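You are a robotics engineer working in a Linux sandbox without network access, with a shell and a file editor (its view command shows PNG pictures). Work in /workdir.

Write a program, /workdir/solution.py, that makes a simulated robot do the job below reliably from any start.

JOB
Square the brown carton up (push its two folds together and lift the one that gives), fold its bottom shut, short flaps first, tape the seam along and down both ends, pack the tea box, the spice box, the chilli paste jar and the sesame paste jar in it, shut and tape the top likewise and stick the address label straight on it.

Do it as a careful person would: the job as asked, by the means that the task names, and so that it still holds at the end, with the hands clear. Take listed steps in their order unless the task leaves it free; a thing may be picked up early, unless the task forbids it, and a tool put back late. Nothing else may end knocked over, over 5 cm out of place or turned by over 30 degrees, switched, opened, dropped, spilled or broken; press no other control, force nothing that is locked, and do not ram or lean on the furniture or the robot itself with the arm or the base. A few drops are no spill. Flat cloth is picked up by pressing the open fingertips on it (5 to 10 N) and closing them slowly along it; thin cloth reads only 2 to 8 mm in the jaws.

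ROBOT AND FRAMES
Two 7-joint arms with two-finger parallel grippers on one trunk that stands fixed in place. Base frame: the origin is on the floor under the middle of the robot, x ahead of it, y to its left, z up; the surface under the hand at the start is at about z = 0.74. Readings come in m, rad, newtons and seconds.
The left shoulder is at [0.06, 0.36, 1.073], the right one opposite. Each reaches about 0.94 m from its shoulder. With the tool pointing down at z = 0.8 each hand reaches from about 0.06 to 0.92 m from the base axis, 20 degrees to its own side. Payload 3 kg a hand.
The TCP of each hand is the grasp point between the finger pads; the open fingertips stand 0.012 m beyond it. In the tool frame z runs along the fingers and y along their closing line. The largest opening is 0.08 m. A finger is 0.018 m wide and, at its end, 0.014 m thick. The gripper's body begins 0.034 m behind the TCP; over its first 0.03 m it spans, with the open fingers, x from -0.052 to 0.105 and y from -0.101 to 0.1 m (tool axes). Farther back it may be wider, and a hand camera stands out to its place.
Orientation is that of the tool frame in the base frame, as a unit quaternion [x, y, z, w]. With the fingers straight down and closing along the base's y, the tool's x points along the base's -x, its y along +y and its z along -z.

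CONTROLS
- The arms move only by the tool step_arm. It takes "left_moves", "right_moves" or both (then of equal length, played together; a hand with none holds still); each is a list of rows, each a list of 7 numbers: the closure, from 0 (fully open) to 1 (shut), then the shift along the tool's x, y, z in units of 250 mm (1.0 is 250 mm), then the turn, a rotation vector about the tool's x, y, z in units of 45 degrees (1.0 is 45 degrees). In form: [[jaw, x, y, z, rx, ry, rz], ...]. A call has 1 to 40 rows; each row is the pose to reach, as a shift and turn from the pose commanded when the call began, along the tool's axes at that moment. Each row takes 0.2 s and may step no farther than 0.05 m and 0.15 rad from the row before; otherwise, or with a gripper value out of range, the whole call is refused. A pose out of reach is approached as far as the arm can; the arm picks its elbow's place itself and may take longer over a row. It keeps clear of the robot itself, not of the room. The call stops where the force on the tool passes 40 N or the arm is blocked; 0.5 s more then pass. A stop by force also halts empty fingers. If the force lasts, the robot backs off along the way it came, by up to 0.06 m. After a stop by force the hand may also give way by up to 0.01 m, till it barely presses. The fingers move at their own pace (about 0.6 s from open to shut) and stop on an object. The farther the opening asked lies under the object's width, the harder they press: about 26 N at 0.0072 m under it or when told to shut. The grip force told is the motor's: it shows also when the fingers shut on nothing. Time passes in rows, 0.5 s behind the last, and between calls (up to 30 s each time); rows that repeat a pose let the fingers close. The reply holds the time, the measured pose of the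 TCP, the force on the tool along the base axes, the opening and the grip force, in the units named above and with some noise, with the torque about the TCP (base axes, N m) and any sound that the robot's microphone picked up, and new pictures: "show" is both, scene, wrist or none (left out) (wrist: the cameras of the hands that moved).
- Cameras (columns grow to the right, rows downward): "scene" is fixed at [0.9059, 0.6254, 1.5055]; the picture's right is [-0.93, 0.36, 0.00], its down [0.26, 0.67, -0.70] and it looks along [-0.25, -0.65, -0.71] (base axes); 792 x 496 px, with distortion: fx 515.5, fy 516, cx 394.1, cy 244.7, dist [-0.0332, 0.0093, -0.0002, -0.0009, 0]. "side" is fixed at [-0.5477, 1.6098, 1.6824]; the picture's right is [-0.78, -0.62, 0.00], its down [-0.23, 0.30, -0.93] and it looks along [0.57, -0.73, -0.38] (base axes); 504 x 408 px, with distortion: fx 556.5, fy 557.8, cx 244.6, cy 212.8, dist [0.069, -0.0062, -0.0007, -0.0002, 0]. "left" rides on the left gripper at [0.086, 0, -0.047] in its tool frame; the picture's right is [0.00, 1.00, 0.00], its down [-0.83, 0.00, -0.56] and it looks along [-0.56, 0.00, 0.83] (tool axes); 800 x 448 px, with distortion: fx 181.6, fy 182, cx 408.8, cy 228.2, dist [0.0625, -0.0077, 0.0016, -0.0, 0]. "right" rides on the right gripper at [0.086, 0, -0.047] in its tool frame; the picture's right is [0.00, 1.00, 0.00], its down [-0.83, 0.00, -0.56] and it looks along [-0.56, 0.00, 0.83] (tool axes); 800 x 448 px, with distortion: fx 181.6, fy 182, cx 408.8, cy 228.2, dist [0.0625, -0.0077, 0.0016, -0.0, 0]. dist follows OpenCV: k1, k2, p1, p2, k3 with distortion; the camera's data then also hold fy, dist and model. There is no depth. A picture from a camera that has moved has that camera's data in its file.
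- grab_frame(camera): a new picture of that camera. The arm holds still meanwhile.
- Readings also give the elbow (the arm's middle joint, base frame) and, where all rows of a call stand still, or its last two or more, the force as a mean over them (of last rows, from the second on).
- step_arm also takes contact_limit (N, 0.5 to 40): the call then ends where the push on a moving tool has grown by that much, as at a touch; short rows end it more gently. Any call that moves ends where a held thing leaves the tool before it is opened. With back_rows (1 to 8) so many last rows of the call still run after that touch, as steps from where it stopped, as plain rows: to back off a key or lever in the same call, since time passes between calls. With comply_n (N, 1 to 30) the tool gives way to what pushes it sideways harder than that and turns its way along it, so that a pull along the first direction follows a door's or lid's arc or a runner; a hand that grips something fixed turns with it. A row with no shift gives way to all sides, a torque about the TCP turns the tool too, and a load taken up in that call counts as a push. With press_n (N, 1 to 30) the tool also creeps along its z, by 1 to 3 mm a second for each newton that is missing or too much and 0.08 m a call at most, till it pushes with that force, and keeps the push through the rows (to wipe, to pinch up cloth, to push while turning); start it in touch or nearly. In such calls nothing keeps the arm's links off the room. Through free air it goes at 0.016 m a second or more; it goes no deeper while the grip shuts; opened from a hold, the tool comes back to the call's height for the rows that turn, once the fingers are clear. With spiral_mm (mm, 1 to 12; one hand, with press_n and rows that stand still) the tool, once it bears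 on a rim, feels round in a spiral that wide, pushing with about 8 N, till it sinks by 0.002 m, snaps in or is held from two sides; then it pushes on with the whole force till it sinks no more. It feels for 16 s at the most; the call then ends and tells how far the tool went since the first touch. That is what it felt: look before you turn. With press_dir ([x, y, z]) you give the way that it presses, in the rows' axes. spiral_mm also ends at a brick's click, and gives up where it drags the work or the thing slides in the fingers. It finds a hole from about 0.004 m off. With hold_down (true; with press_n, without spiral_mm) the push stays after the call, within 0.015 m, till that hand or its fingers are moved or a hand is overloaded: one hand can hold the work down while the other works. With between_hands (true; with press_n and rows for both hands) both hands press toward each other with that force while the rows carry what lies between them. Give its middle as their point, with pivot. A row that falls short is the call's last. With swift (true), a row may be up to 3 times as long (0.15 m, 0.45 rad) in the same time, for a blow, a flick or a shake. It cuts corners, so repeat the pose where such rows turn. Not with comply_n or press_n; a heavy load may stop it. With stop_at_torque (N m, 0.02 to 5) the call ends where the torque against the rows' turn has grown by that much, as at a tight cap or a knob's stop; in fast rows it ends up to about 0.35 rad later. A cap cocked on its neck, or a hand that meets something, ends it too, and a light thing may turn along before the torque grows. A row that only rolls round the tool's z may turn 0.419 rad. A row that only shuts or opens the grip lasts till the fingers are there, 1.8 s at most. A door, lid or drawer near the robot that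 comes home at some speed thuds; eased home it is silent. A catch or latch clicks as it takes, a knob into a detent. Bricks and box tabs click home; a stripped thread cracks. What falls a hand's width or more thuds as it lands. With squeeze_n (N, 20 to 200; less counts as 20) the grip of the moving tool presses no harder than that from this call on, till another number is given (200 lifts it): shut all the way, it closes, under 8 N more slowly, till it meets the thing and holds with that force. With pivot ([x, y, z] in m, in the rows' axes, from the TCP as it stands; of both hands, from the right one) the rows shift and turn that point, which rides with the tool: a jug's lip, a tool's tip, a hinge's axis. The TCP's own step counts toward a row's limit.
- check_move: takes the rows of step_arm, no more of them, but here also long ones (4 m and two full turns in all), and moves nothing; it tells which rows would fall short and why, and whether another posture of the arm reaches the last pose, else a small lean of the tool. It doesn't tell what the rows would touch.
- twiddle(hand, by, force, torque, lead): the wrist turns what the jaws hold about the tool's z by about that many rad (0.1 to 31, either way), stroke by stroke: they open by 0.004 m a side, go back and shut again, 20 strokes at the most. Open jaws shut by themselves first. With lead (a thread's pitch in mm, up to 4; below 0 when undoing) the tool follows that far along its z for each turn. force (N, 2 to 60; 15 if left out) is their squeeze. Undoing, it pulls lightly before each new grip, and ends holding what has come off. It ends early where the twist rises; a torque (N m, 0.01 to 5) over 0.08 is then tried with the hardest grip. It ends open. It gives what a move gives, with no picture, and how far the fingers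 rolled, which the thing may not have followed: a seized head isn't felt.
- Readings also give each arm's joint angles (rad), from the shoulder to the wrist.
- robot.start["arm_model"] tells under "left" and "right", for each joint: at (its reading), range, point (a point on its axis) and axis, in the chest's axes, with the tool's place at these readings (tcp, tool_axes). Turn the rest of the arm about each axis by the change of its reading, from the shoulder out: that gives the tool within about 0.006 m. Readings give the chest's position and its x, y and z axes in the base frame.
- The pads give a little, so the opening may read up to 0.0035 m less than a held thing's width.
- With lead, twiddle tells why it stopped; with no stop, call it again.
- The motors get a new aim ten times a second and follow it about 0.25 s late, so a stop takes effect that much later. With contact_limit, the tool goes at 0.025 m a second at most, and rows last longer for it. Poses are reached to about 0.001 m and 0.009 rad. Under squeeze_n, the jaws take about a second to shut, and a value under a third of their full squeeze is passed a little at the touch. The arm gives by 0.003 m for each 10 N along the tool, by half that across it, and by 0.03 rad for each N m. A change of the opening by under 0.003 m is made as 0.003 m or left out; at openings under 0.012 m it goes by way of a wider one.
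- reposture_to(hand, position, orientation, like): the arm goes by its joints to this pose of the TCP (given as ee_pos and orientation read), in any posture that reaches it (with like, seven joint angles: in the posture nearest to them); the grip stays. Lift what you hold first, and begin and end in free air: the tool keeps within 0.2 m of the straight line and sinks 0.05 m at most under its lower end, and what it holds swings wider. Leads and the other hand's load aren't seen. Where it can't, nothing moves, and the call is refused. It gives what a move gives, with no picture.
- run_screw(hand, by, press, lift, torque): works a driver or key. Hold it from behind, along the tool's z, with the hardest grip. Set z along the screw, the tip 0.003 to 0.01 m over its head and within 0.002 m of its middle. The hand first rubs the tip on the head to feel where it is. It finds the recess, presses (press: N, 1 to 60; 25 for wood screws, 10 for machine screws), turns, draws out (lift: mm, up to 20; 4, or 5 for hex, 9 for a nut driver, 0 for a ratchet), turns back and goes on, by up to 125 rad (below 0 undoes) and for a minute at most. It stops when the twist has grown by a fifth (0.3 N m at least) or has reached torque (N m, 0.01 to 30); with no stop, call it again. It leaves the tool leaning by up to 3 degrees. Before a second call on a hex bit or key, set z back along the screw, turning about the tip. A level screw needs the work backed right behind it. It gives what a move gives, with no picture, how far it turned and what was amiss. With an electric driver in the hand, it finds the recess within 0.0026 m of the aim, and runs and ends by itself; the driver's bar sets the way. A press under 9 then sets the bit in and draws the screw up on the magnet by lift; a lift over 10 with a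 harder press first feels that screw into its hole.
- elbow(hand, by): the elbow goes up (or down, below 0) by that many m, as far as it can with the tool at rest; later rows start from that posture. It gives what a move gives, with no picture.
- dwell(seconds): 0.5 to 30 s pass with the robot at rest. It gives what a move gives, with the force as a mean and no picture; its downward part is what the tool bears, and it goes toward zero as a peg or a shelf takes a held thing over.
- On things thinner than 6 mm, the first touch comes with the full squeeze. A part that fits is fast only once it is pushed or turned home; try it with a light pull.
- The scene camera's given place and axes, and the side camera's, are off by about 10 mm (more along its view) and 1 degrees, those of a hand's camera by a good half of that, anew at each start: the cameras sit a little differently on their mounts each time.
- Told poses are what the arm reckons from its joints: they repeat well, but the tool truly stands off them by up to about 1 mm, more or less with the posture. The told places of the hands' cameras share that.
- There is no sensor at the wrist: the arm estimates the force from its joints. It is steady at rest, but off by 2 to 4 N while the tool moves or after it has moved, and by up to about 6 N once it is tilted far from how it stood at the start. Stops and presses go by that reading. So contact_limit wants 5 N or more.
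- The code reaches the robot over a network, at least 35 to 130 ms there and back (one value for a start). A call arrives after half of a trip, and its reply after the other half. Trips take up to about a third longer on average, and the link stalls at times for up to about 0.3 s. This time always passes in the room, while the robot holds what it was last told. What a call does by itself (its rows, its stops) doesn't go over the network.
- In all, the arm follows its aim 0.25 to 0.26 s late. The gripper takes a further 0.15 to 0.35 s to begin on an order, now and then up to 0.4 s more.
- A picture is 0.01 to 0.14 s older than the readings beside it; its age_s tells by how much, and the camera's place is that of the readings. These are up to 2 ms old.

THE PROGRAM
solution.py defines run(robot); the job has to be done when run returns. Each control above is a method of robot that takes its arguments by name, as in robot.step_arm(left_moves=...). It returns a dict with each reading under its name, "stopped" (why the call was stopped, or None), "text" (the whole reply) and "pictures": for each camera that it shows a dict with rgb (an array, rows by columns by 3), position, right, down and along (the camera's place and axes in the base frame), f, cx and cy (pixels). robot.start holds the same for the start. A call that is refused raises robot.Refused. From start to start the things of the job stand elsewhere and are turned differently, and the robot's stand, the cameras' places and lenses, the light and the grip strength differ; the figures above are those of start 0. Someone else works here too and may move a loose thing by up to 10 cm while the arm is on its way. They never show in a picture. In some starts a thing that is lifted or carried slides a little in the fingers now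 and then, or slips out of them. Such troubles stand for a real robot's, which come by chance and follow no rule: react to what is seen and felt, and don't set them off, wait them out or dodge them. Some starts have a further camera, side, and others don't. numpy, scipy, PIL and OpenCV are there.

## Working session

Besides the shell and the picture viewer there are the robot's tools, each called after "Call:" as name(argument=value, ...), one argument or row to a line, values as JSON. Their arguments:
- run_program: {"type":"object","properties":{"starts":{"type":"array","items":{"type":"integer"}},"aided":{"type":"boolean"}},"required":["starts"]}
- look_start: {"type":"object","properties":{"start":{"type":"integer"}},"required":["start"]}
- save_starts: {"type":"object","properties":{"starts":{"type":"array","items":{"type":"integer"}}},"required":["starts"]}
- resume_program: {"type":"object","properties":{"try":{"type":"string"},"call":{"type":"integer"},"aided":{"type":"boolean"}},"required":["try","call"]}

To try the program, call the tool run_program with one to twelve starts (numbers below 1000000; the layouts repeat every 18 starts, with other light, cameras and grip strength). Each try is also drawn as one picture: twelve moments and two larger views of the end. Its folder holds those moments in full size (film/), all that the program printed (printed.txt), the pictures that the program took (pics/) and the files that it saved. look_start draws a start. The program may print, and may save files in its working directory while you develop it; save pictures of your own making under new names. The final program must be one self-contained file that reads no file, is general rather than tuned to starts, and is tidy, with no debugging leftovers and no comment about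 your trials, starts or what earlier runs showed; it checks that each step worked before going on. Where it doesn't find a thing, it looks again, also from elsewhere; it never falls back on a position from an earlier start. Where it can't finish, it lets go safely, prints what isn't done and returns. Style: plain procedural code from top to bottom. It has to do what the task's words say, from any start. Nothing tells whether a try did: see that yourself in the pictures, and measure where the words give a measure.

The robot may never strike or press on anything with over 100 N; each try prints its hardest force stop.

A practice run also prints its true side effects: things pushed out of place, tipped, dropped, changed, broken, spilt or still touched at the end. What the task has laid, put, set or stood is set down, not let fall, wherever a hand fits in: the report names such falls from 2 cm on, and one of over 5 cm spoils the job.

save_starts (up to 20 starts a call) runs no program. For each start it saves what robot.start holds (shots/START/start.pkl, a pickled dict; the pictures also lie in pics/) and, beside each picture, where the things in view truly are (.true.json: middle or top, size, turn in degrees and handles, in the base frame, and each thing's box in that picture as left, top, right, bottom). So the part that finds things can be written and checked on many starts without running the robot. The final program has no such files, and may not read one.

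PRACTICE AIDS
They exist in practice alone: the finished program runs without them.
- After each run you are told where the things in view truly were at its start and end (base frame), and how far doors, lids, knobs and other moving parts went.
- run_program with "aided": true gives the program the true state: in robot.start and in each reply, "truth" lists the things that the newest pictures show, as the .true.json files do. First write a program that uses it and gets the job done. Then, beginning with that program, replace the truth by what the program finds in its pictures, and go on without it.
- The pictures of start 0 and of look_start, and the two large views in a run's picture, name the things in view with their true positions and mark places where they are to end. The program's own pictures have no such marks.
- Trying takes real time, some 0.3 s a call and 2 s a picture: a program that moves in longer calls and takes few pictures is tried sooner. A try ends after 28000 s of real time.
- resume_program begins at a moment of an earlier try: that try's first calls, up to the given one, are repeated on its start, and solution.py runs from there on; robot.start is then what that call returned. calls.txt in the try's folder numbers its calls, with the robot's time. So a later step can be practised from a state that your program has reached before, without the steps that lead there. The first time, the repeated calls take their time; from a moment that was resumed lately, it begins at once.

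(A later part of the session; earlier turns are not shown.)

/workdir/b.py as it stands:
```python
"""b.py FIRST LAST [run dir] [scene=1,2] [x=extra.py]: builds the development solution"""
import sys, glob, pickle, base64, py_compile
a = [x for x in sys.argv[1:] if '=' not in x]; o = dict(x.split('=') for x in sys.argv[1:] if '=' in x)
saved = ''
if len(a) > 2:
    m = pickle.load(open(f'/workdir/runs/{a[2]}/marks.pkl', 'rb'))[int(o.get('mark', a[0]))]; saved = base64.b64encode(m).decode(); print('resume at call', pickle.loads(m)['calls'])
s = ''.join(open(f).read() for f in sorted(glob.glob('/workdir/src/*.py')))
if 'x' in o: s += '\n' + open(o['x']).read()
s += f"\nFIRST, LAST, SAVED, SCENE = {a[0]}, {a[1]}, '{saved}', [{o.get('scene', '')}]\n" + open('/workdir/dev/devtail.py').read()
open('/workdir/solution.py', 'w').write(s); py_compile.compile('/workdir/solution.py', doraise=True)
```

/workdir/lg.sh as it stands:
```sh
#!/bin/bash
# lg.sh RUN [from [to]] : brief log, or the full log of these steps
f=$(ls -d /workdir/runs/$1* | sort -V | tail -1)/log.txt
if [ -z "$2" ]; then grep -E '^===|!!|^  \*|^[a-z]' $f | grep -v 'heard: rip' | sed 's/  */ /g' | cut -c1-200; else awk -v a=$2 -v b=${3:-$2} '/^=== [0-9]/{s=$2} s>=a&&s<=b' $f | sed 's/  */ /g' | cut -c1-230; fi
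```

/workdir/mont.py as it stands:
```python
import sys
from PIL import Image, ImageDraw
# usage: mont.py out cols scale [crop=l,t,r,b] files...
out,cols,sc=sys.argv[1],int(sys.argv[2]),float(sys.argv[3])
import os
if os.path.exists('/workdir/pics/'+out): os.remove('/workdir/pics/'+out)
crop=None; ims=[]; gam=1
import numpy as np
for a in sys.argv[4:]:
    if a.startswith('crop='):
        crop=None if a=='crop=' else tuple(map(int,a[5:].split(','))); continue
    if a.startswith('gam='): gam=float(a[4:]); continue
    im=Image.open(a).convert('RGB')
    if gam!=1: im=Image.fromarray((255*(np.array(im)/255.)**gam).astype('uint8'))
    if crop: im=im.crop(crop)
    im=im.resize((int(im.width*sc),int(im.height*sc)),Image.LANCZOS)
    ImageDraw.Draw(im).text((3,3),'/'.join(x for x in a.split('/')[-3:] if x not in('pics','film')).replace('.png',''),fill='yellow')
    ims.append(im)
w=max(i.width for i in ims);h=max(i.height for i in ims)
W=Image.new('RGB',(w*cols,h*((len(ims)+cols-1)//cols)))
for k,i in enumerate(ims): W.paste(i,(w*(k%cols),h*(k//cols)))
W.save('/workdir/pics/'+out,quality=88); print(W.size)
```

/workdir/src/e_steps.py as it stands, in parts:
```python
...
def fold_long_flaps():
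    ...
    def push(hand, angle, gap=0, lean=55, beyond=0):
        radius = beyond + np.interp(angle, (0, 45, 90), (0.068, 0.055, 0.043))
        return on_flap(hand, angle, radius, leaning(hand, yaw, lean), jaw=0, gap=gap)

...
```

Call:
run_program(
  starts=[19,25,27],
  aided=true,
)

```text
start 19: the program ran to its end; ended at 219 s after 86 calls; force stops 1, the hardest at 44 N; side effects: order back bottom is still touched; order front bottom is still touched; picture: runs/029_start19/film.png
truly, at the start (base frame, m): brown carton middle [0.618, -0.026, 0.742], turned -105.0 degrees; tea box middle [0.678, 0.196, 0.777], turned -18.0 degrees; brown carton inside top [0.575, -0.015, 0.818], turned -105.0 degrees; spice box middle [0.817, 0.13, 0.775], turned -100.0 degrees; chilli paste jar middle [0.463, 0.158, 0.777], turned 2.0 degrees; sesame paste jar middle [0.793, -0.057, 0.773], turned -4.0 degrees; address label middle [0.855, -0.383, 0.815], turned -80.0 degrees; brown carton back top flap middle [0.666, -0.193, 0.751], turned to 0.0 degrees (shut 90.0, open 0.0); red tape gun middle [0.59, -0.48, 0.769], turned 15.0 degrees; brown carton back wall middle [0.58, -0.171, 0.751], turned to 178.0 degrees (shut 90.0, open 0.0); brown carton left bottom flap middle [0.544, 0.025, 0.748], turned to 0.0 degrees (shut 90.0, open 0.0); brown carton right bottom flap middle [0.49, -0.179, 0.744], turned to -0.0 degrees (shut 90.0, open 0.0); brown carton back bottom flap middle [0.494, -0.148, 0.751], turned to 0.0 degrees (shut 90.0, open 0.0); brown carton front bottom flap middle [0.532, -0.003, 0.742], turned to 0.0 degrees (shut 90.0, open 0.0); brown carton left wall middle [0.626, 0.003, 0.748], turned to 2.0 degrees (shut 90.0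, open 0.0); label feeder middle [0.88, -0.379, 0.777], turned -80.0 degrees
truly, at the end (base frame, m): brown carton middle [0.565, 0.028, 0.866], turned -12.0 degrees; tea box middle [0.482, 0.676, 0.777], turned -90.0 degrees; brown carton inside top [0.58, 0.104, 0.911], turned -12.0 degrees; spice box middle [0.581, 0.57, 0.775], turned -90.0 degrees; chilli paste jar middle [0.581, 0.674, 0.777], turned -90.0 degrees; sesame paste jar middle [0.48, 0.568, 0.773], turned -42.0 degrees; address label middle [0.855, -0.383, 0.815], turned -80.0 degrees; brown carton front bottom flap middle [0.565, 0.032, 0.955], turned to 5.8 degrees (shut 90.0, open 0.0); brown carton right bottom flap middle [0.652, 0.089, 0.931], turned to 62.1 degrees (shut 90.0, open 0.0); brown carton left bottom flap middle [0.51, 0.118, 0.93], turned to 64.6 degrees (shut 90.0, open 0.0); brown carton back bottom flap middle [0.595, 0.175, 0.955], turned to 5.3 degrees (shut 90.0, open 0.0); brown carton back wall middle [0.596, 0.179, 0.866], turned to 90.2 degrees (shut 90.0, open 0.0); brown carton right wall middle [0.685, 0.082, 0.866], turned to 89.8 degrees (shut 90.0, open 0.0); brown carton left wall middle [0.476, 0.125, 0.866], turned to 89.8 degrees (shut 90.0, open 0.0); brown carton front top flap middle [0.564, 0.028, 0.778], turned to -0.4 degrees (shut 90.0, open 0.0); brown carton back top flap middle [0.596, 0.178, 0.778], turned to 1.7 degrees (shut 90.0, open 0.0)
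truly, parts that move: brown carton back top flap turns from 90 (shut) to 0 (open) degrees: 0 at the start, 0 to 15.4 on the way, 1.7 at the end; brown carton back wall turns from 90 (shut) to 0 (open) degrees: 178 at the start, 45 to 178 on the way, 90.2 at the end; brown carton left bottom flap turns from 90 (shut) to 0 (open) degrees: 0 at the start, 0 to 107.5 on the way, 64.6 at the end; brown carton right bottom flap turns from 90 (shut) to 0 (open) degrees: -0 at the start, -0 to 113.2 on the way, 62.1 at the end; brown carton back bottom flap turns from 90 (shut) to 0 (open) degrees: 0 at the start, 0 to 7.5 on the way, 5.3 at the end; brown carton front bottom flap turns from 90 (shut) to 0 (open) degrees: 0 at the start, 0 to 10.5 on the way, 5.8 at the end; brown carton left wall turns from 90 (shut) to 0 (open) degrees: 2 at the start, 2 to 135 on the way, 89.8 at the end; brown carton front top flap turns from 90 (shut) to 0 (open) degrees: 0 at the start, -0.4 to 1.1 on the way, -0.4 at the end

start 25: the program ran to its end; ended at 217 s after 87 calls; force stops 1, the hardest at 44 N; side effects: order back bottom is still touched; order right bottom is still touched; order front bottom is still touched; picture: runs/029_start25/film.png
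truly, at the start (base frame, m): brown carton middle [0.52, 0.027, 0.742], turned -2.0 degrees; tea box middle [0.438, 0.341, 0.777], turned -123.0 degrees; brown carton inside top [0.518, -0.017, 0.818], turned -2.0 degrees; spice box middle [0.753, 0.223, 0.775], turned -30.0 degrees; chilli paste jar middle [0.63, 0.232, 0.777], turned -170.0 degrees; sesame paste jar middle [0.513, 0.245, 0.773], turned -112.0 degrees; address label middle [0.714, -0.24, 0.815], turned -102.0 degrees; label feeder middle [0.74, -0.245, 0.777], turned -102.0 degrees; brown carton back bottom flap middle [0.666, -0.067, 0.751], turned to 0.0 degrees (shut 90.0, open 0.0); brown carton front bottom flap middle [0.516, -0.061, 0.742], turned to 0.0 degrees (shut 90.0, open 0.0); brown carton right bottom flap middle [0.696, -0.064, 0.744], turned to -0.0 degrees (shut 90.0, open 0.0); brown carton left bottom flap middle [0.487, -0.056, 0.748], turned to 0.0 degrees (shut 90.0, open 0.0); red tape gun middle [0.616, -0.419, 0.769], turned 7.0 degrees; brown carton left top flap middle [0.493, 0.113, 0.748], turned to 0.0 degrees (shut 90.0, open 0.0); brown carton back wall middle [0.67, 0.022, 0.751], turned to 178.0 degrees (shut 90.0, open 0.0); brown carton front top flap middle [0.523, 0.116, 0.742], turned to 0.0 degrees (shut 90.0, open 0.0)
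truly, at the end (base frame, m): brown carton middle [0.565, 0.158, 0.866], turned -11.0 degrees; tea box middle [0.579, 0.701, 0.777], turned -90.0 degrees; brown carton inside top [0.58, 0.234, 0.911], turned -11.0 degrees; spice box middle [0.482, 0.806, 0.775], turned -90.0 degrees; chilli paste jar middle [0.581, 0.806, 0.777], turned 99.0 degrees; sesame paste jar middle [0.481, 0.7, 0.773], turned -110.0 degrees; address label middle [0.714, -0.24, 0.815], turned -102.0 degrees; brown carton front bottom flap middle [0.566, 0.162, 0.955], turned to 6.3 degrees (shut 90.0, open 0.0); brown carton right bottom flap middle [0.653, 0.22, 0.932], turned to 60.6 degrees (shut 90.0, open 0.0); brown carton left bottom flap middle [0.511, 0.247, 0.926], turned to 70.4 degrees (shut 90.0, open 0.0); brown carton back bottom flap middle [0.595, 0.306, 0.955], turned to 4.4 degrees (shut 90.0, open 0.0); brown carton back wall middle [0.596, 0.309, 0.866], turned to 90.6 degrees (shut 90.0, open 0.0); brown carton right wall middle [0.685, 0.214, 0.866], turned to 89.4 degrees (shut 90.0, open 0.0); brown carton left wall middle [0.476, 0.254, 0.866], turned to 89.4 degrees (shut 90.0, open 0.0); brown carton front top flap middle [0.565, 0.158, 0.778], turned to -0.2 degrees (shut 90.0, open 0.0); brown carton back top flap middle [0.596, 0.309, 0.778], turned to -0.8 degrees (shut 90.0, open 0.0)
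truly, parts that move: brown carton back bottom flap turns from 90 (shut) to 0 (open) degrees: 0 at the start, 0 to 7 on the way, 4.4 at the end; brown carton front bottom flap turns from 90 (shut) to 0 (open) degrees: 0 at the start, 0 to 14.2 on the way, 6.3 at the end; brown carton right bottom flap turns from 90 (shut) to 0 (open) degrees: -0 at the start, -0.1 to 109.5 on the way, 60.6 at the end; brown carton left bottom flap turns from 90 (shut) to 0 (open) degrees: 0 at the start, 0 to 112.1 on the way, 70.4 at the end; brown carton left top flap turns from 90 (shut) to 0 (open) degrees: 0 at the start, 0 to 0.4 on the way, 0.4 at the end; brown carton back wall turns from 90 (shut) to 0 (open) degrees: 178 at the start, 45 to 178 on the way, 90.6 at the end; brown carton front top flap turns from 90 (shut) to 0 (open) degrees: 0 at the start, -0.3 to 0.6 on the way, -0.2 at the end; brown carton back top flap turns from 90 (shut) to 0 (open) degrees: 0 at the start, -0.8 to 10.8 on the way, -0.8 at the end

start 27: the program ran to its end; ended at 221 s after 85 calls; force stops 2, the hardest at 53 N; side effects: order left bottom is still touched; order back bottom is still touched; order front bottom is still touched; picture: runs/029_start27/film.png
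truly, at the start (base frame, m): brown carton middle [0.627, 0.03, 0.742], turned -71.0 degrees; tea box middle [0.671, 0.327, 0.777], turned -81.0 degrees; brown carton inside top [0.585, 0.015, 0.818], turned -71.0 degrees; spice box middle [0.637, 0.213, 0.775], turned 142.0 degrees; chilli paste jar middle [0.866, 0.182, 0.777], turned -15.0 degrees; sesame paste jar middle [0.759, 0.247, 0.773], turned 84.0 degrees; address label middle [0.916, -0.255, 0.815], turned -91.0 degrees; brown carton back bottom flap middle [0.592, -0.141, 0.751], turned to 0.0 degrees (shut 90.0, open 0.0); brown carton back wall middle [0.676, -0.112, 0.751], turned to 178.0 degrees (shut 90.0, open 0.0); brown carton front bottom flap middle [0.543, 0.001, 0.742], turned to 0.0 degrees (shut 90.0, open 0.0); brown carton left bottom flap middle [0.537, 0.03, 0.748], turned to 0.0 degrees (shut 90.0, open 0.0); red tape gun middle [0.709, -0.31, 0.769], turned 17.0 degrees; brown carton left wall middle [0.617, 0.058, 0.748], turned to 2.0 degrees (shut 90.0, open 0.0); brown carton back top flap middle [0.76, -0.083, 0.751], turned to 0.0 degrees (shut 90.0, open 0.0); brown carton front top flap middle [0.711, 0.059, 0.742], turned to 0.0 degrees (shut 90.0, open 0.0); brown carton left top flap middle [0.698, 0.086, 0.748], turned to 0.0 degrees (shut 90.0, open 0.0)
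truly, at the end (base frame, m): brown carton middle [0.647, 0.157, 0.867], turned -11.0 degrees; tea box middle [0.669, 0.807, 0.777], turned -91.0 degrees; brown carton inside top [0.661, 0.233, 0.911], turned -11.0 degrees; spice box middle [0.565, 0.809, 0.775], turned 90.0 degrees; chilli paste jar middle [0.666, 0.703, 0.777], turned -45.0 degrees; sesame paste jar middle [0.566, 0.704, 0.773], turned 81.0 degrees; address label middle [0.916, -0.255, 0.815], turned -91.0 degrees; brown carton front bottom flap middle [0.648, 0.16, 0.955], turned to 4.6 degrees (shut 90.0, open 0.0); brown carton left bottom flap middle [0.59, 0.247, 0.93], turned to 63.7 degrees (shut 90.0, open 0.0); brown carton back bottom flap middle [0.675, 0.305, 0.955], turned to 5.3 degrees (shut 90.0, open 0.0); brown carton right bottom flap middle [0.734, 0.219, 0.934], turned to 57.9 degrees (shut 90.0, open 0.0); brown carton back wall middle [0.675, 0.308, 0.867], turned to 89.9 degrees (shut 90.0, open 0.0); brown carton left wall middle [0.556, 0.253, 0.866], turned to 90.1 degrees (shut 90.0, open 0.0); brown carton right wall middle [0.766, 0.213, 0.867], turned to 90.1 degrees (shut 90.0, open 0.0); brown carton front top flap middle [0.647, 0.158, 0.778], turned to 0.6 degrees (shut 90.0, open 0.0); brown carton left top flap middle [0.556, 0.253, 0.782], turned to 0.0 degrees (shut 90.0, open 0.0)
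truly, parts that move: brown carton back bottom flap turns from 90 (shut) to 0 (open) degrees: 0 at the start, 0 to 9.2 on the way, 5.3 at the end; brown carton back wall turns from 90 (shut) to 0 (open) degrees: 178 at the start, 45 to 178 on the way, 89.9 at the end; brown carton front bottom flap turns from 90 (shut) to 0 (open) degrees: 0 at the start, -0.6 to 6.2 on the way, 4.6 at the end; brown carton left bottom flap turns from 90 (shut) to 0 (open) degrees: 0 at the start, 0 to 111.8 on the way, 63.7 at the end; brown carton left wall turns from 90 (shut) to 0 (open) degrees: 2 at the start, 2 to 135 on the way, 90.1 at the end; brown carton back top flap turns from 90 (shut) to 0 (open) degrees: 0 at the start, 0 to 8.4 on the way, 8.4 at the end; brown carton front top flap turns from 90 (shut) to 0 (open) degrees: 0 at the start, 0 to 1 on the way, 0.6 at the end; brown carton left top flap turns from 90 (shut) to 0 (open) degrees: 0 at the start, 0 to 0 on the way, 0 at the end
```

```bash
cd /workdir && ./lg.sh 029_start19 2 8; ./lg.sh 029_start27 | grep -v good
```

```text
=== 2 bring the carton to the working place t=110.7
[47] l:576,54,1006 e-3,2,6 F1,3,-0 w80 r:579,-248,1000 F1,-1,-2 w80 |C618,-26,742 y-105 t0 I575,-15,818 w2 b:0/0/0/-0 t:./0/./-0
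 * flat 599,-97 -14.6 (83 91 56 3) true 618,-26,742 y-105 t0 
[48] l:626,9,788 F-1,3,1 w41 r:571,-205,787 F-1,1,-1 w40 
[49] l:627,10,763 e-0,-0,5 F-3,5,11 w41 r:571,-205,764 e0,-1,6 F-3,-2,14 w40 
[50] l:559,66,792 F2,4,-1 w41 r:560,-158,792 e-0,-2,-1 F-1,1,-1 w40 
[51] l:579,53,1000 F2,4,0 w79 r:579,-248,1000 F0,-0,0 w80 |C563,28,742 y-91 t0 I519,29,818 w2 b:0/./0/. t:0/0/0/-0
 * flat 562,-45 -0.8 (84 83 53 3) true 563,28,742 y-91 t0 
=== 3 square the carton up t=123.0
[52] l:565,158,784 F2,3,0 w79 r:559,-249,787 F-1,0,-1 w80 
[53] l:565,155,753 F2,3,1 w79 r:560,-247,757 F0,-1,-1 w80 
[54] l:566,144,753 e1,6,-1 F3,21,-0 w79 r:561,-238,757 e1,-8,1 F0,-18,-1 w80 
[55] l:566,292,757 e-1,-2,-1 F2,2,-3 w79 r:566,21,862 e3,-0,6 F-2,-3,13 w80 
[56] l:566,292,757 e-1,-2,-1 F2,2,-3 w79 r:566,21,862 e3,-0,6 F-2,-3,12 w80 
[57] r:561,-151,894 F-1,1,-1 w80 
[58] l:567,295,958 e0,1,-2 F2,2,-1 w79 r:562,-150,960 F-1,-0,-1 w80 
[59] l:542,180,1039 F1,4,-0 w79 r:544,-119,1039 F-1,-2,-0 w80 |C562,45,742 y-91 t0 I517,46,818 w83 b:./0/0/0 t:./0/0/0
[60] reposture_to l:542,180,1039 F0,2,1 w79 
 * tube 561,45 -1.0 83.4 (97) true 562,45,742 y-91 t0 83 b:./0/0/0 t:./0/0/0
=== 4 stand the carton bottom up t=146.9
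[61] l:564,195,988 F4,4,-1 w44 r:559,-129,989 F-2,-3,-3 w44 
[62] l:564,180,849 F5,3,-1 w44 r:559,-114,849 F-3,-1,-2 w44 
[63] l:564,154,848 e1,4,0 F5,11,-0 w44 r:560,-88,848 e1,-4,0 F-2,-10,-3 w44 
[64] l:591,152,919 e1,4,1 F3,10,-2 w43 r:591,-92,918 e1,-4,-0 F-3,-9,-4 w44 
[65] l:591,151,869 e1,3,1 F6,11,4 w44 r:591,-92,868 e1,-4,0 F-2,-10,-2 w44 
[66] l:590,194,1048 F3,1,-1 w44 r:591,-133,1048 F-1,-3,-4 w44 
=== 5 fold the bottom's short flaps t=162.7
[67] l:560,185,1088 F1,2,-2 w79 r:561,-125,1089 F-1,1,1 w80 
[68] l:540,180,1116 F2,2,-1 w79 r:541,-119,1117 F1,-0,-1 w80 |C484,30,866 y-90 t90 I561,30,911 w90 b:0/0/0/0 t:././0/0
 * carton True 560,30 y-0.2 sk-0.0 -3/-2/-1/1 (97 0) true 561,30,911 y-90 t 90 b:0/0/0/0 t:././0/0
[69] l:560,192,1020 F2,2,-1 w10 r:560,-132,1020 F-0,-1,-3 w0 
[70] l:560,102,921 e0,-3,2 F1,-2,5 w0 r:559,-41,920 e-1,4,1 F2,6,3 w0 
[71] l:561,123,968 F3,1,-1 w0 r:560,-63,968 F-1,-1,-1 w0 
[72] l:561,123,1029 F3,4,-2 w0 r:559,-63,1028 F-2,-2,1 w0 
=== 6 turn the carton lengthwise t=181.3
[73] l:540,180,1117 F-0,2,-1 w80 r:540,-120,1116 F0,-0,1 w79 |C484,33,866 y-90 t90 I561,34,911 w89 b:1/0/58/62 t:././0/0
 * carton True 561,33 y-0.3 sk-0.6 60/60/-1/2 (93 -0) true 561,34,911 y-90 t 89 b:1/0/58/62 t:././0/0
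[74] l:540,309,1117 e0,-2,0 F1,4,-0 w80 r:486,32,1032 F-0,0,-0 w40 
[75] r:486,34,972 F1,-0,-0 w40 
[76] r:486,34,972 F-0,-0,0 w3 
[77] r:547,-44,973 F-0,-0,-0 w3 
[78] r:548,-44,1032 F0,0,-1 w40 
=== 7 fold the bottom's long flaps t=197.6
[79] l:541,179,1116 F0,6,-2 w80 r:540,-120,1116 F-0,-1,1 w80 |C548,-45,866 y-10 t90 I561,31,911 w88 b:1/0/58/61 t:1/0/./.
 * carton True 563,31 y-10.0 sk2.1 -0/1/38/56 (99 -0) true 561,31,911 y-10 t 88 b:1/0/58/61 t:1/0/./.
[80] l:568,60,1026 F-0,3,0 w80 r:544,-78,1042 F-2,-1,-1 w80 
[81] l:568,61,927 F0,2,6 w80 r:543,-79,992 F-1,-2,-1 w80 
[82] l:569,63,928 e-0,3,1 F1,7,5 w80 r:556,-16,933 e1,-4,1 F-2,-9,1 w80 
[83] l:568,61,1036 F1,2,-1 w80 
[84] l:582,143,1042 F4,2,0 w80 r:557,-4,932 F0,0,-0 w80 
[85] l:582,143,991 F2,4,2 w80 r:557,-4,931 F-0,0,-0 w80 
[86] l:578,87,963 e8,13,30 F3,6,1 w80 !!stopped in row 14 (left hand): the force on the tool passed its limit at 44 N (the readings are from after the stop); the commanded pose is now the me 
=== FAILED move:128 < fold_long_flaps:995 < run:1214 RuntimeError: stopped in row 14 (left hand): the force on the tool passed its limit at 44 N (the readings are from after the stop); the commanded pose is now the measured one
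=== 0 find the things t=0.0
 * flat 651,-41 18.9 (85 91 52 1) true 627,30,742 y-71 t0 
 * flat 651,-41 18.9 (85 91 52 1) true 627,30,742 y-71 t0 
 * gun 708,-310 17.7 (87 83) true 709,-310,769 y17 t0 
 * label 916,-255 -1.3 (69 100) true 916,-255,815 y-91 t0 
[14] l:665,809,827 e-2,0,13 F1,-0,1 w39 !!stopped in row 6 (left hand): the force on the tool passed its limit at 53 N (the readings are from after the stop); the commanded pose is now the mea 
=== 2 bring the carton to the working place t=109.1
 * flat 651,-41 18.7 (82 89 52 3) true 627,30,742 y-71 t0 
 * flat 630,90 0.1 (79 91 54 3) true 630,163,742 y-90 t0 
=== 3 square the carton up t=125.1
 * tube 628,176 -0.0 83.6 (84) true 628,177,742 y-90 t0 83 b:./0/0/0 t:./0/0/0
=== 4 stand the carton bottom up t=146.7
=== 5 fold the bottom's short flaps t=162.9
 * carton True 629,163 y0.1 sk0.2 -2/-2/-1/0 (75 1) true 630,163,911 y-90 t 90 b:0/0/0/0 t:././0/0
=== 6 turn the carton lengthwise t=182.0
 * carton True 630,164 y-0.3 sk-0.4 59/61/-1/1 (78 0) true 630,163,911 y-90 t 90 b:2/-0/61/58 t:././0/0
=== 7 fold the bottom's long flaps t=199.0
 * carton True 631,162 y-10.5 sk1.7 0/1/36/64 (82 0) true 628,162,911 y-10 t 88 b:1/0/61/58 t:1/0/./.
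[85] l:646,220,958 e7,14,25 F-0,0,3 w80 !!stopped in row 15 (left hand): the force on the tool passed its limit at 50 N (the readings are from after the stop); the commanded pose is now the me 
=== FAILED move:128 < fold_long_flaps:995 < run:1214 RuntimeError: stopped in row 15 (left hand): the force on the tool passed its limit at 50 N (the readings are from after the stop); the commanded p
```

```bash
cd /workdir && ls runs/029_start19/film; python3 mont.py a.jpg 2 1 $(ls runs/029_start19/film/* | tail -2)
```

```text
00_0s.png
01_31s.png
02_43s.png
03_59s.png
04_72s.png
05_92s.png
06_104s.png
07_125s.png
08_144s.png
09_169s.png
10_189s.png
11_219s.png
(1280, 400)
```

View /workdir/pics/a.jpg

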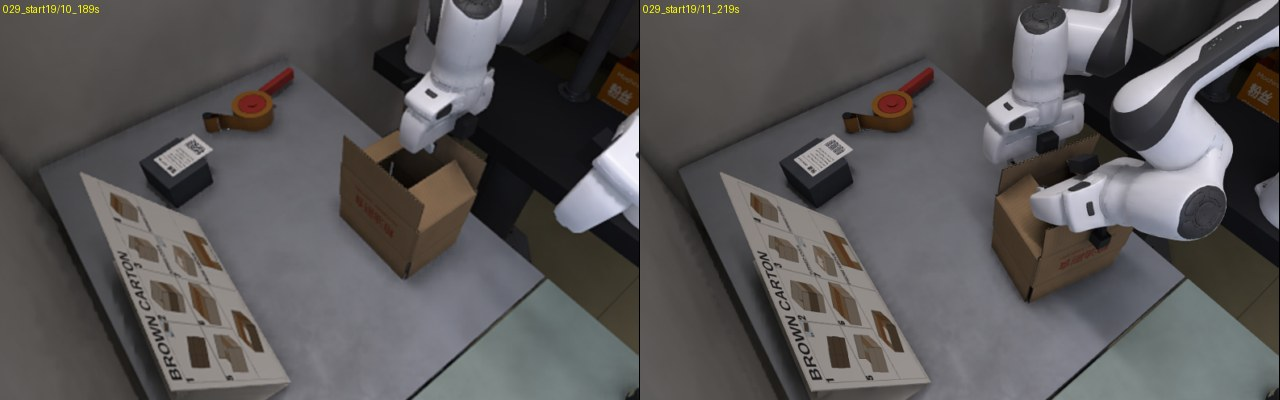

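```bash
cd /workdir && ./lg.sh 029_start27 1 | head -48; sed -n 10,16p runs/029_start27/calls.txt | cut -c1-250
```

```text
=== 1 stand the goods aside t=14.5
[7] l:671,326,940 F2,-1,0 w66 
[8] l:671,327,866 F2,-1,1 w80 |C627,30,742 y-71 t0 I585,15,818 w2 b:0/0/0/. t:0/0/0/.
 * good tea box 671,326 98.4 (90 83) true 671,327,777 y-81 t0 
[9] l:671,327,850 F1,-0,0 w66 
[10] l:671,327,799 F-1,-1,0 w66 
[11] l:671,327,799 F-1,-1,2 w47 
[12] l:671,327,899 F0,-1,-2 w47 
[13] l:665,809,899 e-2,0,0 F-0,-2,0 w47 
[14] l:665,809,827 e-2,0,13 F1,-0,1 w39 !!stopped in row 6 (left hand): the force on the tool passed its limit at 53 N (the readings are from after the stop); the commanded pose is now the mea 
[15] l:664,810,926 F-0,-0,-1 w48 
[16] l:636,213,892 F1,-2,1 w58 
[17] l:637,213,866 F1,1,1 w80 |C627,30,742 y-71 t0 I585,15,818 w2 b:0/0/0/. t:0/0/0/.
 * good spice box 638,213 141.6 (84 72) true 637,213,775 y142 t0 
[18] l:637,213,850 F0,-2,-1 w58 
[19] l:637,213,794 F1,0,2 w58 
[20] l:637,213,794 F1,-0,1 w39 
[21] l:637,213,894 F1,-2,-0 w39 
[22] l:565,808,894 e-2,-0,-0 F2,-1,0 w39 
[23] l:565,808,809 e-2,-0,0 F3,-1,0 w39 
[24] l:565,808,794 e-2,-1,0 F0,0,3 w39 
[25] l:565,808,893 e-2,-0,-1 F0,-1,1 w48 
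[26] l:866,184,890 e0,2,-1 F-1,-3,0 w72 
[27] l:867,183,865 F0,-3,0 w80 |C627,30,742 y-71 t0 I585,15,818 w2 b:./0/./. t:0/0/0/-0
 * good chilli paste jar 867,182 30.1 (80 72) true 866,182,777 y-15 t0 
[28] l:866,182,850 F0,-2,0 w72 
[29] l:866,182,798 F2,-1,1 w72 
[30] l:866,182,797 F2,-1,1 w53 
[31] l:866,182,897 F1,-2,-3 w53 
[32] l:666,703,897 F0,-3,-2 w53 
[33] l:666,703,812 F0,-2,-1 w53 
[34] l:666,703,797 F-0,-4,-1 w53 
[35] l:666,702,897 F2,-2,-0 w62 
[36] l:758,246,890 F1,-1,1 w70 
[37] l:758,246,864 F1,-1,0 w80 |C627,30,742 y-71 t0 I585,15,818 w2 b:0/0/0/. t:0/0/0/.
 * good sesame paste jar 759,246 -56.6 (65 82) true 759,247,773 y84 t0 
[38] l:759,247,849 F0,-3,1 w72 
[39] l:760,246,790 F1,-1,0 w69 
[40] l:760,247,790 F2,-1,-0 w51 
[41] l:759,247,890 F0,-2,-1 w51 
[42] l:566,704,890 F2,-2,-2 w51 
[43] l:566,703,804 e-2,-0,-1 F0,-2,-1 w51 
[44] l:566,704,790 F2,-1,-1 w51 
[45] l:565,703,890 e-2,-0,-0 F-0,-0,-0 w60 
10 35.9 s step_arm
11 38.0 s step_arm
12 39.6 s step_arm
13 42.5 s step_arm
14 44.4 s step_arm
15 46.6 s step_arm
16 50.1 s step_arm
```

```bash
cd /workdir && sed -i 's/np.interp(angle, (0, 45, 90), (0.068, 0.055, 0.043))/np.interp(angle, (0, 45, 90), (0.055, 0.053, 0.043))/' src/e_steps.py && python3 b.py 7 9 029_start19 scene=7
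```

```text
resume at call 78
```

Call:
resume_program(
  try="029_start19",
  call=78,
  aided=true,
)

```text
start 19: the program ran to its end; ended at 219 s after 8 calls; force stops 1, the hardest at 46 N; side effects: order left bottom is still touched; order back bottom is still touched; order front bottom is still touched; picture: runs/030_start19/film.png
truly, at the start (base frame, m): brown carton middle [0.618, -0.026, 0.742], turned -105.0 degrees; tea box middle [0.678, 0.196, 0.777], turned -18.0 degrees; brown carton inside top [0.575, -0.015, 0.818], turned -105.0 degrees; spice box middle [0.817, 0.13, 0.775], turned -100.0 degrees; chilli paste jar middle [0.463, 0.158, 0.777], turned 2.0 degrees; sesame paste jar middle [0.793, -0.057, 0.773], turned -4.0 degrees; address label middle [0.855, -0.383, 0.815], turned -80.0 degrees; brown carton back top flap middle [0.666, -0.193, 0.751], turned to 0.0 degrees (shut 90.0, open 0.0); red tape gun middle [0.59, -0.48, 0.769], turned 15.0 degrees; brown carton back wall middle [0.58, -0.171, 0.751], turned to 178.0 degrees (shut 90.0, open 0.0); brown carton left bottom flap middle [0.544, 0.025, 0.748], turned to 0.0 degrees (shut 90.0, open 0.0); brown carton right bottom flap middle [0.49, -0.179, 0.744], turned to -0.0 degrees (shut 90.0, open 0.0); brown carton back bottom flap middle [0.494, -0.148, 0.751], turned to 0.0 degrees (shut 90.0, open 0.0); brown carton front bottom flap middle [0.532, -0.003, 0.742], turned to 0.0 degrees (shut 90.0, open 0.0); brown carton left wall middle [0.626, 0.003, 0.748], turned to 2.0 degrees (shut 90.0, open 0.0); label feeder middle [0.88, -0.379, 0.777], turned -80.0 degrees
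truly, at the end (base frame, m): brown carton middle [0.562, 0.032, 0.867], turned -12.0 degrees; tea box middle [0.482, 0.676, 0.777], turned -90.0 degrees; brown carton inside top [0.578, 0.107, 0.911], turned -12.0 degrees; spice box middle [0.581, 0.57, 0.775], turned -90.0 degrees; chilli paste jar middle [0.581, 0.674, 0.777], turned -90.0 degrees; sesame paste jar middle [0.48, 0.568, 0.773], turned -42.0 degrees; address label middle [0.855, -0.383, 0.815], turned -80.0 degrees; brown carton front bottom flap middle [0.562, 0.036, 0.955], turned to 4.9 degrees (shut 90.0, open 0.0); brown carton right bottom flap middle [0.65, 0.092, 0.931], turned to 61.7 degrees (shut 90.0, open 0.0); brown carton left bottom flap middle [0.506, 0.123, 0.933], turned to 58.8 degrees (shut 90.0, open 0.0); brown carton back bottom flap middle [0.594, 0.179, 0.955], turned to 5.2 degrees (shut 90.0, open 0.0); brown carton back wall middle [0.595, 0.183, 0.867], turned to 90.2 degrees (shut 90.0, open 0.0); brown carton right wall middle [0.683, 0.085, 0.867], turned to 89.8 degrees (shut 90.0, open 0.0); brown carton left wall middle [0.474, 0.13, 0.866], turned to 89.8 degrees (shut 90.0, open 0.0); brown carton front top flap middle [0.562, 0.032, 0.778], turned to -1.1 degrees (shut 90.0, open 0.0); brown carton back top flap middle [0.594, 0.182, 0.778], turned to 1.4 degrees (shut 90.0, open 0.0)
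truly, parts that move: brown carton back top flap turns from 90 (shut) to 0 (open) degrees: 0 at the start, -0.4 to 15.5 on the way, 1.4 at the end; brown carton back wall turns from 90 (shut) to 0 (open) degrees: 178 at the start, 45 to 178 on the way, 90.2 at the end; brown carton left bottom flap turns from 90 (shut) to 0 (open) degrees: 0 at the start, 0 to 107.5 on the way, 58.8 at the end; brown carton right bottom flap turns from 90 (shut) to 0 (open) degrees: -0 at the start, -0 to 113.2 on the way, 61.7 at the end; brown carton back bottom flap turns from 90 (shut) to 0 (open) degrees: 0 at the start, 0 to 8.6 on the way, 5.2 at the end; brown carton front bottom flap turns from 90 (shut) to 0 (open) degrees: 0 at the start, 0 to 8.7 on the way, 4.9 at the end; brown carton left wall turns from 90 (shut) to 0 (open) degrees: 2 at the start, 2 to 135 on the way, 89.8 at the end; brown carton front top flap turns from 90 (shut) to 0 (open) degrees: 0 at the start, -1.1 to 1.6 on the way, -1.1 at the end
```

```bash
cd /workdir && ./lg.sh 030 7 9
```

```text
=== 7 fold the bottom's long flaps t=197.6
[79] l:541,179,1116 F-0,5,-1 w80 r:540,-120,1116 F-1,-1,1 w80 |C548,-45,866 y-10 t90 I561,31,911 w88 b:1/0/58/61 t:1/0/./.
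 * carton True 563,31 y-10.0 sk2.1 -0/1/36/57 (96 -0) true 561,31,911 y-10 t 88 b:1/0/58/61 t:1/0/./.
[80] l:568,61,1026 F1,4,-1 w80 r:544,-77,1029 F-3,-0,-1 w80 |C548,-45,866 y-10 t90 I561,31,911 w88 b:1/0/58/61 t:1/0/./.
[81] l:569,61,927 F1,1,7 w80 r:544,-78,979 F-1,-2,-2 w80 |C546,-44,866 y-9 t90 I559,31,911 w88 b:1/0/91/91 t:./1/./0
[82] l:569,63,928 e0,3,1 F2,7,4 w80 r:556,-14,934 e1,-3,1 F-2,-10,1 w80 |C551,-1,868 y-10 t92 I565,76,911 w87 b:9/9/90/90 t:1/16/./.
[83] l:568,61,1036 F0,2,-0 w80 |C561,46,866 y-10 t90 I575,122,911 w88 b:2/1/58/62 t:-0/././0
[84] l:583,144,1028 F4,2,-0 w80 r:558,-3,932 F0,0,-1 w80 |C561,46,866 y-10 t90 I575,122,911 w88 b:2/1/58/62 t:-0/././0
[85] l:584,144,980 F1,3,5 w80 r:557,-2,931 F-0,1,-1 w80 |C561,46,867 y-10 t90 I575,121,911 w88 b:2/1/58/62 t:-0/3/./.
[86] l:578,89,966 e7,15,34 F3,6,6 w80 !!stopped in row 13 (left hand): the force on the tool passed its limit at 46 N (the readings are from after the stop); the commanded pose is now the me |C562,32,866 y-12 t90 I578,107,911 w90 
=== FAILED move:128 < fold_long_flaps:995 < run:1214 RuntimeError: stopped in row 13 (left hand): the force on the tool passed its limit at 46 N (the readings are from after the stop); the commanded pose is now the measured one
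```

```bash
cd /workdir && cat dev/e1.py dev/e2.py dev/e3.py dev/e4.py dev/e5.py dev/tp.py | cut -c1-260; ls runs/0{05,10,15}*
```

```text
def run(robot):
    begin(robot)
    print([a for a in dir(robot) if not a.startswith('_')])
    r = go(right=(V(0.68,-0.53,0.90), down(0), 0), left=(V(0.45,0.45,1.1),down(0),0), show='both')
    print(r['text']); print(r.keys())
    r = go(right=(V(0.76,-0.53,0.86), down(0), 0), show='wrist')
    r = go(right=(V(0.66,-0.58,0.84), down(-90), 0), show='wrist')
    r = go(right=(V(0.60,-0.53,0.86), down(0), 0), show='wrist')
    r = go(right=(V(0.68,-0.52,0.85), down(90), 0), show='wrist')
    r = go(right=(V(0.72,-0.41,0.86), down(0), 0), show='wrist')
    r = go(right=(V(0.72,-0.2,1.0), rot(Y,-35)@down(0), 0), show='both')
    tr(r)
def run(robot):
    begin(robot)
    c = V(0.598, 0.082, TABLE); F = rot(Z, 5)
    W = lambda x, y, z: c + F @ V(x, y, z)
    K = V(-.0087, 0, .0123)
    L = lambda y, z, t: at(W(0, y, z), F @ rot(X, -t) @ down(-90), K, 0)
    R = lambda y, z, t=22: at(W(0, y, z), F @ rot(X, t) @ down(90), K, 0)
    d = .007
    go(left=L(.105-d,.003,8), right=R(-.255+d,.009), v=.02)
    rad = lambda a: .15 - np.interp(a, [0, 12, 40, 90, 120], [.007, .007, .005, .004, .002])
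    arc = lambda a: R(-.105 - rad(a) * cn(a), .0035 + rad(a) * sn(a), np.interp(a, [0, 40, 90, 136], [22, 28, 25, 10]))
    lft = lambda a: L(np.interp(a, [0, 12, 40, 83, 90, 105, 120, 136], [.098, .098, .102, .107, .116, .137, .165, .25]), np.interp(a, [0, 30, 80, 90], [.003, .003, .011, .012]), np.interp(a, [0, 30, 80], [8, 8, 30]))
    last = 2
    for a in (30, 62, 82, 94, 110, 122, 138):
        cs(go(left=[lft(b) for b in range(last + 4, a + 1, 4)], right=[arc(b) for b in range(last + 4, a + 1, 4)], v=.1, show='scene', hold=2)); last = a
    cs(go(left=[(None,)], right=[R(-.105 - .16 * cn(a), .0035 + .16 * sn(a), 10) for a in range(130, 60, -10)] + [(W(0,-.25,.3),)], v=.1, show='scene'))
    cs(go(left=[(P('left') + V(0,0,.25),)], show='scene'))
def run(robot):
    begin(robot)
    c = V(.6, .08, TABLE + .126)
    def sh(a, r=.04, gap=0):
        return dict(left=on_flap(c + V(0,.1065,.047), -Y, a, r, rot(X,-42) @ down(0), gap=gap), right=on_flap(c + V(0,-.1065,.047), Y, a, r, rot(X,42) @ down(0), gap=gap))
    go(**sh(0, .1, .04))
    for A in (45, 100):
        cs(go(**seq([sh(0, gap=.02)] + [sh(a) for a in np.linspace(0, A, 10)]), v=.08, show='scene')); qs()
        cs(go(**seq([sh(a, gap=.01) for a in np.linspace(A, -10, 5)]), v=.1, show='scene'))
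    lg = lambda a, gap=0: on_flap(c + V(-.0765,0,.051), X, a, .055, rot(Y,-30) @ down(0), gap=gap)
    go(left=(P('left') + V(0,.1,.2),), right=[(P('right') + V(0,-.05,.15),)])
    go(right=[(lg(0,.02)[0] + V(0,0,.12), lg(0)[1]), lg(0,.02)])
    for A in (10, 20, 40, 60):
        cs(go(right=lg(A), v=.03, show='scene'))
def lb(r):
    t = thing('address label', r)
    if t: print('      label', t['centre'], t['size'], t['yaw'], t['tilt'], t['foot_top_z'], r['right_width'])
    return r
def run(robot):
    begin(robot)
    u = rot(Z, 16) @ X
    g = V(.892, -.435, .815) - u * .047
    R = rot(Z, -20) @ rot(Y, -55) @ down(90); z = R[:, 2]; b = unit(V(z[0], z[1], 0))
    ok(go(right=[(g - b * .04 + Z * .12, R, .55)], left=(V(.72, -.1, .92), rot(Z, -55) @ rot(Y, -50) @ down(0)), show='both')); qs()
    lb(ok(go(right=[(g - b * .04,), (g,)], left=(None,), v=.06, show='both'))); qs()
    lb(ok(go(right=[(g, None, 1)], left=(None,), hold=4, show='both')))
    for dz in (.01, .03, .06, .12):
        lb(go(right=[(g + Z * dz,)], left=(None,), v=.03, hold=2, show='both'))
def run(robot):
    begin(robot, {'left': 1, 'right': 1})
    c = V(.604, .079, TABLE + .126)
    def lg(a, r=.065, gap=0):
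        return {h: on_flap(c + V(0, s * .0765, .051), -s * Y, a, r, rot(X, -s * 55) @ down(-90 * s), gap=gap, jaw=.3) for h, s in (('left', 1), ('right', -1))}
    go(left=(P('left') + V(0, .1, .05),), right=(P('right') + V(0, -.1, .05),), quiet=True)
    ok(go(**seq([lg(-60, .13), lg(-100, .11), lg(-100)]), quiet=True))
    last = -100
    for A in (-40, -10, 10):
        cs(ok(go(**seq([lg(a) for a in np.linspace(last, A, 10)]), v=.08, show='scene', hold=2)))
        cs(ok(go(**seq([lg(a, gap=.003) for a in np.linspace(A, -90, 10)]), v=.1, show='scene', hold=2, quiet=True))); last = -90
c = V(.6285, .055, .9187); F = rot(Z, 4); T = V(0, 0, .0123)
def setup(robot):
    begin(robot)
    p, R = measured('right'); Rv = R @ rot(Y, 17)
    S['loc'] = V(-.1925, -.0335, -.002)
    t = thing('red tape gun')
    if t: print('roller', Rv.T @ (V(*t['centre']) - p) + V(-.1415, -.051, 0))
def rl(x, z, th):
    Rv = F @ rot(Y, th) @ rot(X, 90) @ down(0)
    return (c + F @ V(x, 0, z) - Rv @ S['loc'], Rv @ rot(Y, -17), 1)
def st(r):
    t = thing('red tape gun'); p, R = measured('right'); Rv = R @ rot(Y, 17)
    if t: print('      in hand', np.round(1000 * Rv.T @ (V(*t['centre']) - p)), np.round(1000 * Rv.T @ (V(*t['handles'][0]) - p)), 'FL', r['left_wrist_force'], r['right_torque'])
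    for t in r['truth']:
        if not t['name'].startswith(('brown carton', 'tea', 'spice', 'chilli', 'sesame', 'address', 'carton leaf', 'red tape', 'label feeder')): print('     ', {k: v for k, v in t.items() if k != 'box'})
    return cs(r)
runs/005_start5:
calls.txt
film
film.png
pics
printed.txt
solution.py

runs/010_start8:
calls.txt
film
film.png
pics
printed.txt
solution.py

runs/015_start8:
calls.txt
film
film.png
log.txt
pics
printed.txt
solution.py
```

```bash
cd /workdir && for r in 009 010 011 012 013; do echo "--- $r"; awk '/^def run/{p=1} p' runs/${r}_*/solution.py | cut -c1-240 | head -24; done
```

```text
--- 009
def run(robot):
    begin(robot)
    shift('left', (0.519, 0.193), 60, (0.5, 0.6), 0, 0.79)
    shift('left', (0.805, 0.118), 0, (0.8, 0.6), 0, 0.79)
    go(right=[(V(.633,-.177,.95), down(7), 0), (V(.633,-.177,.79),)], quiet=True)
    go(right=(V(.633,-.177,.762),), v=.03)
    cs(go(right=[(V(.6,.05,.762), down(0)), (V(.6,.05,.78),), (V(.6,-.15,.95),)], v=.15, show='scene'))
    c = V(*thing('brown carton')['centre'][:2], TABLE); F = rot(Z, 90 + thing('brown carton')['yaw'])
    W = lambda x, y, z: c + F @ V(x, y, z)
    K = V(-.0087, 0, .0123)
    L = lambda y, z, t: at(W(0, y, z), F @ rot(X, -t) @ down(-90), K, 0)
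    R = lambda y, z, t=22: at(W(0, y, z), F @ rot(X, t) @ down(90), K, 0)
    go(left=[L(.115,.2,8), L(.115,.05,8)], right=[R(-.265,.2), R(-.265,.05)], quiet=True)
    go(left=L(.115,.003,8), right=R(-.265,.009), v=.05, quiet=True)
    for d in (.007,):
        cs(go(left=L(.105-d,.003,8), right=R(-.255+d,.009), v=.02, show='scene'))
    rad = lambda a: .15 - np.interp(a, [0, 12, 25, 90], [.007, .007, .002, .003])
    arc = lambda a: R(-.105 - rad(a) * cn(a), .0035 + rad(a) * sn(a), np.interp(a, [0, 40, 90], [22, 22, 5]))
    lft = lambda a: L(np.interp(a, [0, 12, 25, 80, 90, 135], [.098, .098, .104, .107, .14, .26]), np.interp(a, [0, 30, 80, 90], [.003, .003, .011, .02]), np.interp(a, [0, 30, 80], [8, 8, 30]))
    last = 2
    for a in (6, 12, 30, 80, 100, 136):
        cs(go(left=[lft(b) for b in range(last + 2, a + 1, 2)], right=[arc(b) for b in range(last + 2, a + 1, 2)], v=.1, show='scene', hold=2)); last = a
    cs(go(left=[(None,)], right=[R(-.105 - .16 * cn(a), .0035 + .16 * sn(a), 5) for a in range(130, 60, -10)] + [(W(0,-.25,.3),)], v=.1, show='scene'))
    cs(go(left=[(P('left') + V(0,0,.25),)], show='scene'))
--- 010
def run(robot):
    begin(robot)
    c = V(0.598, 0.082, TABLE); F = rot(Z, 5)
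    W = lambda x, y, z: c + F @ V(x, y, z)
    K = V(-.0087, 0, .0123)
    L = lambda y, z, t: at(W(0, y, z), F @ rot(X, -t) @ down(-90), K, 0)
    R = lambda y, z, t=22: at(W(0, y, z), F @ rot(X, t) @ down(90), K, 0)
    d = .007
    go(left=L(.105-d,.003,8), right=R(-.255+d,.009), v=.02)
    rad = lambda a: .15 - np.interp(a, [0, 12, 40, 90, 120], [.007, .007, .005, .004, .002])
    arc = lambda a: R(-.105 - rad(a) * cn(a), .0035 + rad(a) * sn(a), np.interp(a, [0, 40, 90, 136], [22, 28, 25, 10]))
    lft = lambda a: L(np.interp(a, [0, 12, 40, 83, 90, 105, 120, 136], [.098, .098, .102, .107, .116, .137, .165, .25]), np.interp(a, [0, 30, 80, 90], [.003, .003, .011, .012]), np.interp(a, [0, 30, 80], [8, 8, 30]))
    last = 2
    for a in (30, 62, 82, 94, 110, 122, 138):
        cs(go(left=[lft(b) for b in range(last + 4, a + 1, 4)], right=[arc(b) for b in range(last + 4, a + 1, 4)], v=.1, show='scene', hold=2)); last = a
    cs(go(left=[(None,)], right=[R(-.105 - .16 * cn(a), .0035 + .16 * sn(a), 10) for a in range(130, 60, -10)] + [(W(0,-.25,.3),)], v=.1, show='scene'))
    cs(go(left=[(P('left') + V(0,0,.25),)], show='scene'))

_run = run
def run(robot):
    import traceback
    try: _run(robot)
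    except Exception: print(traceback.format_exc())

--- 011
def run(robot):
    begin(robot)
    c = V(0.588, 0.101, TABLE + .078); F = rot(Z, 3)
    def hands(c, M, gap):
        return dict(left=(c + M @ V(0, gap, .03), M @ rot(X, -90) @ down(0), .45), right=(c + M @ V(0, -gap, .03), M @ rot(X, 90) @ down(0), .45))
    def seq(l): return {h: [x[h] for x in l] for h in ('left', 'right')}
    go(**hands(c + V(0,0,.15), F, .16)); qs()
    cs(go(**hands(c, F, .16), v=.1, show='both')); qs()
    cs(go(**hands(c, F, .1085 + .0123 - .003), v=.04, show='scene'))
    c2 = V(.6, .08, TABLE + .127)
    cs(go(**seq([hands(c + V(0,0,.085), F, .118), hands(c2 + V(0,0,.035), rot(Y, 90), .118)]), v=.1, w=.5, show='scene')); qs()
    cs(go(**hands(c2, rot(Y, 90), .118), v=.04, show='scene'))
    cs(go(**seq([hands(c2, rot(Y, 90), .17), hands(c2 + V(0,0,.15), rot(Y, 90), .17)]), v=.1, show='both'))

_run = run
def run(robot):
    import traceback, io, contextlib
    buf = io.StringIO()
    with contextlib.redirect_stdout(buf):
        try: _run(robot)
        except Exception: print(traceback.format_exc())
    open('log.txt', 'w').write(buf.getvalue())
--- 012
def run(robot):
    begin(robot)
    c = V(.6, .08, TABLE + .126)
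    def sh(a, r=.04, gap=0):
        return dict(left=on_flap(c + V(0,.1065,.047), -Y, a, r, rot(X,-42) @ down(0), gap=gap), right=on_flap(c + V(0,-.1065,.047), Y, a, r, rot(X,42) @ down(0), gap=gap))
    go(**sh(0, .1, .04))
    for A in (45, 100):
        cs(go(**seq([sh(0, gap=.02)] + [sh(a) for a in np.linspace(0, A, 10)]), v=.08, show='scene')); qs()
        cs(go(**seq([sh(a, gap=.01) for a in np.linspace(A, -10, 5)]), v=.1, show='scene'))
    lg = lambda a, gap=0: on_flap(c + V(-.0765,0,.051), X, a, .055, rot(Y,-30) @ down(0), gap=gap)
    go(left=(P('left') + V(0,.1,.2),), right=[(P('right') + V(0,-.05,.15),)])
    go(right=[(lg(0,.02)[0] + V(0,0,.12), lg(0)[1]), lg(0,.02)])
    for A in (10, 20, 40, 60):
        cs(go(right=lg(A), v=.03, show='scene'))

_run = run
def run(robot):
    import traceback, io, contextlib
    buf = io.StringIO()
    with contextlib.redirect_stdout(buf):
        try: _run(robot)
        except Exception: print(traceback.format_exc())
    open('log.txt', 'w').write(buf.getvalue())
--- 013
def run(robot):
    begin(robot)
    c = V(.6, .08, TABLE + .126)
    def sh(a, r=.04, gap=0, t=42):
        return dict(left=on_flap(c + V(0,.1065,.047), -Y, a, r, rot(X,-t) @ down(0), gap=gap), right=on_flap(c + V(0,-.1065,.047), Y, a, r, rot(X,t) @ down(0), gap=gap))
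    for A, T in ((95, 0), (95, 15)):
        cs(go(**seq([sh(a) for a in np.linspace(30, A, 7)]), v=.08, show='scene', hold=3))
        if T:
            r = robot.dwell(seconds=T); print(r['left_wrist_force'], r['right_wrist_force'])
        cs(go(**seq([sh(a, gap=.01) for a in np.linspace(A, 30, 4)]), v=.1, show='scene'))
    # jam test
    go(left=(P('left') + V(0,.05,.12),), right=(P('right') + V(0,-.05,.12),))
    def lg(a, r=.05, gap=0, t=35):
        return dict(left=on_flap(c + V(.0765,0,.051), -X, a, r, rot(Y,t+10) @ down(-90), gap=gap), right=on_flap(c + V(-.0765,0,.051), X, a, r, rot(Y,-t) @ down(0), gap=gap))
    w = lg(0, gap=.02)
    go(left=(w['left'][0] + V(0,.1,.1), w['left'][1]), right=(w['right'][0] + V(0,-.1,.1), w['right'][1])); qs()
    go(**lg(0, .12, .02)); 
    go(**w); qs()
    for A in (10, 20, 30, 45, 60):
        r = cs(go(**lg(A), v=.03, show='scene', hold=3))
        if r['stopped']: break
    cs(go(**w, show='scene'))

_run = run
```

```bash
cd /workdir && ls runs/030_start19/pics | grep scene.png; python3 mont.py a.jpg 3 1.2 crop=250,60,700,420 $(ls runs/030_start19/pics/*scene.png | head -6)
```

```text
107_scene.png
108_scene.png
109_scene.png
110_scene.png
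111_scene.png
112_scene.png
113_scene.png
(1620, 864)
```

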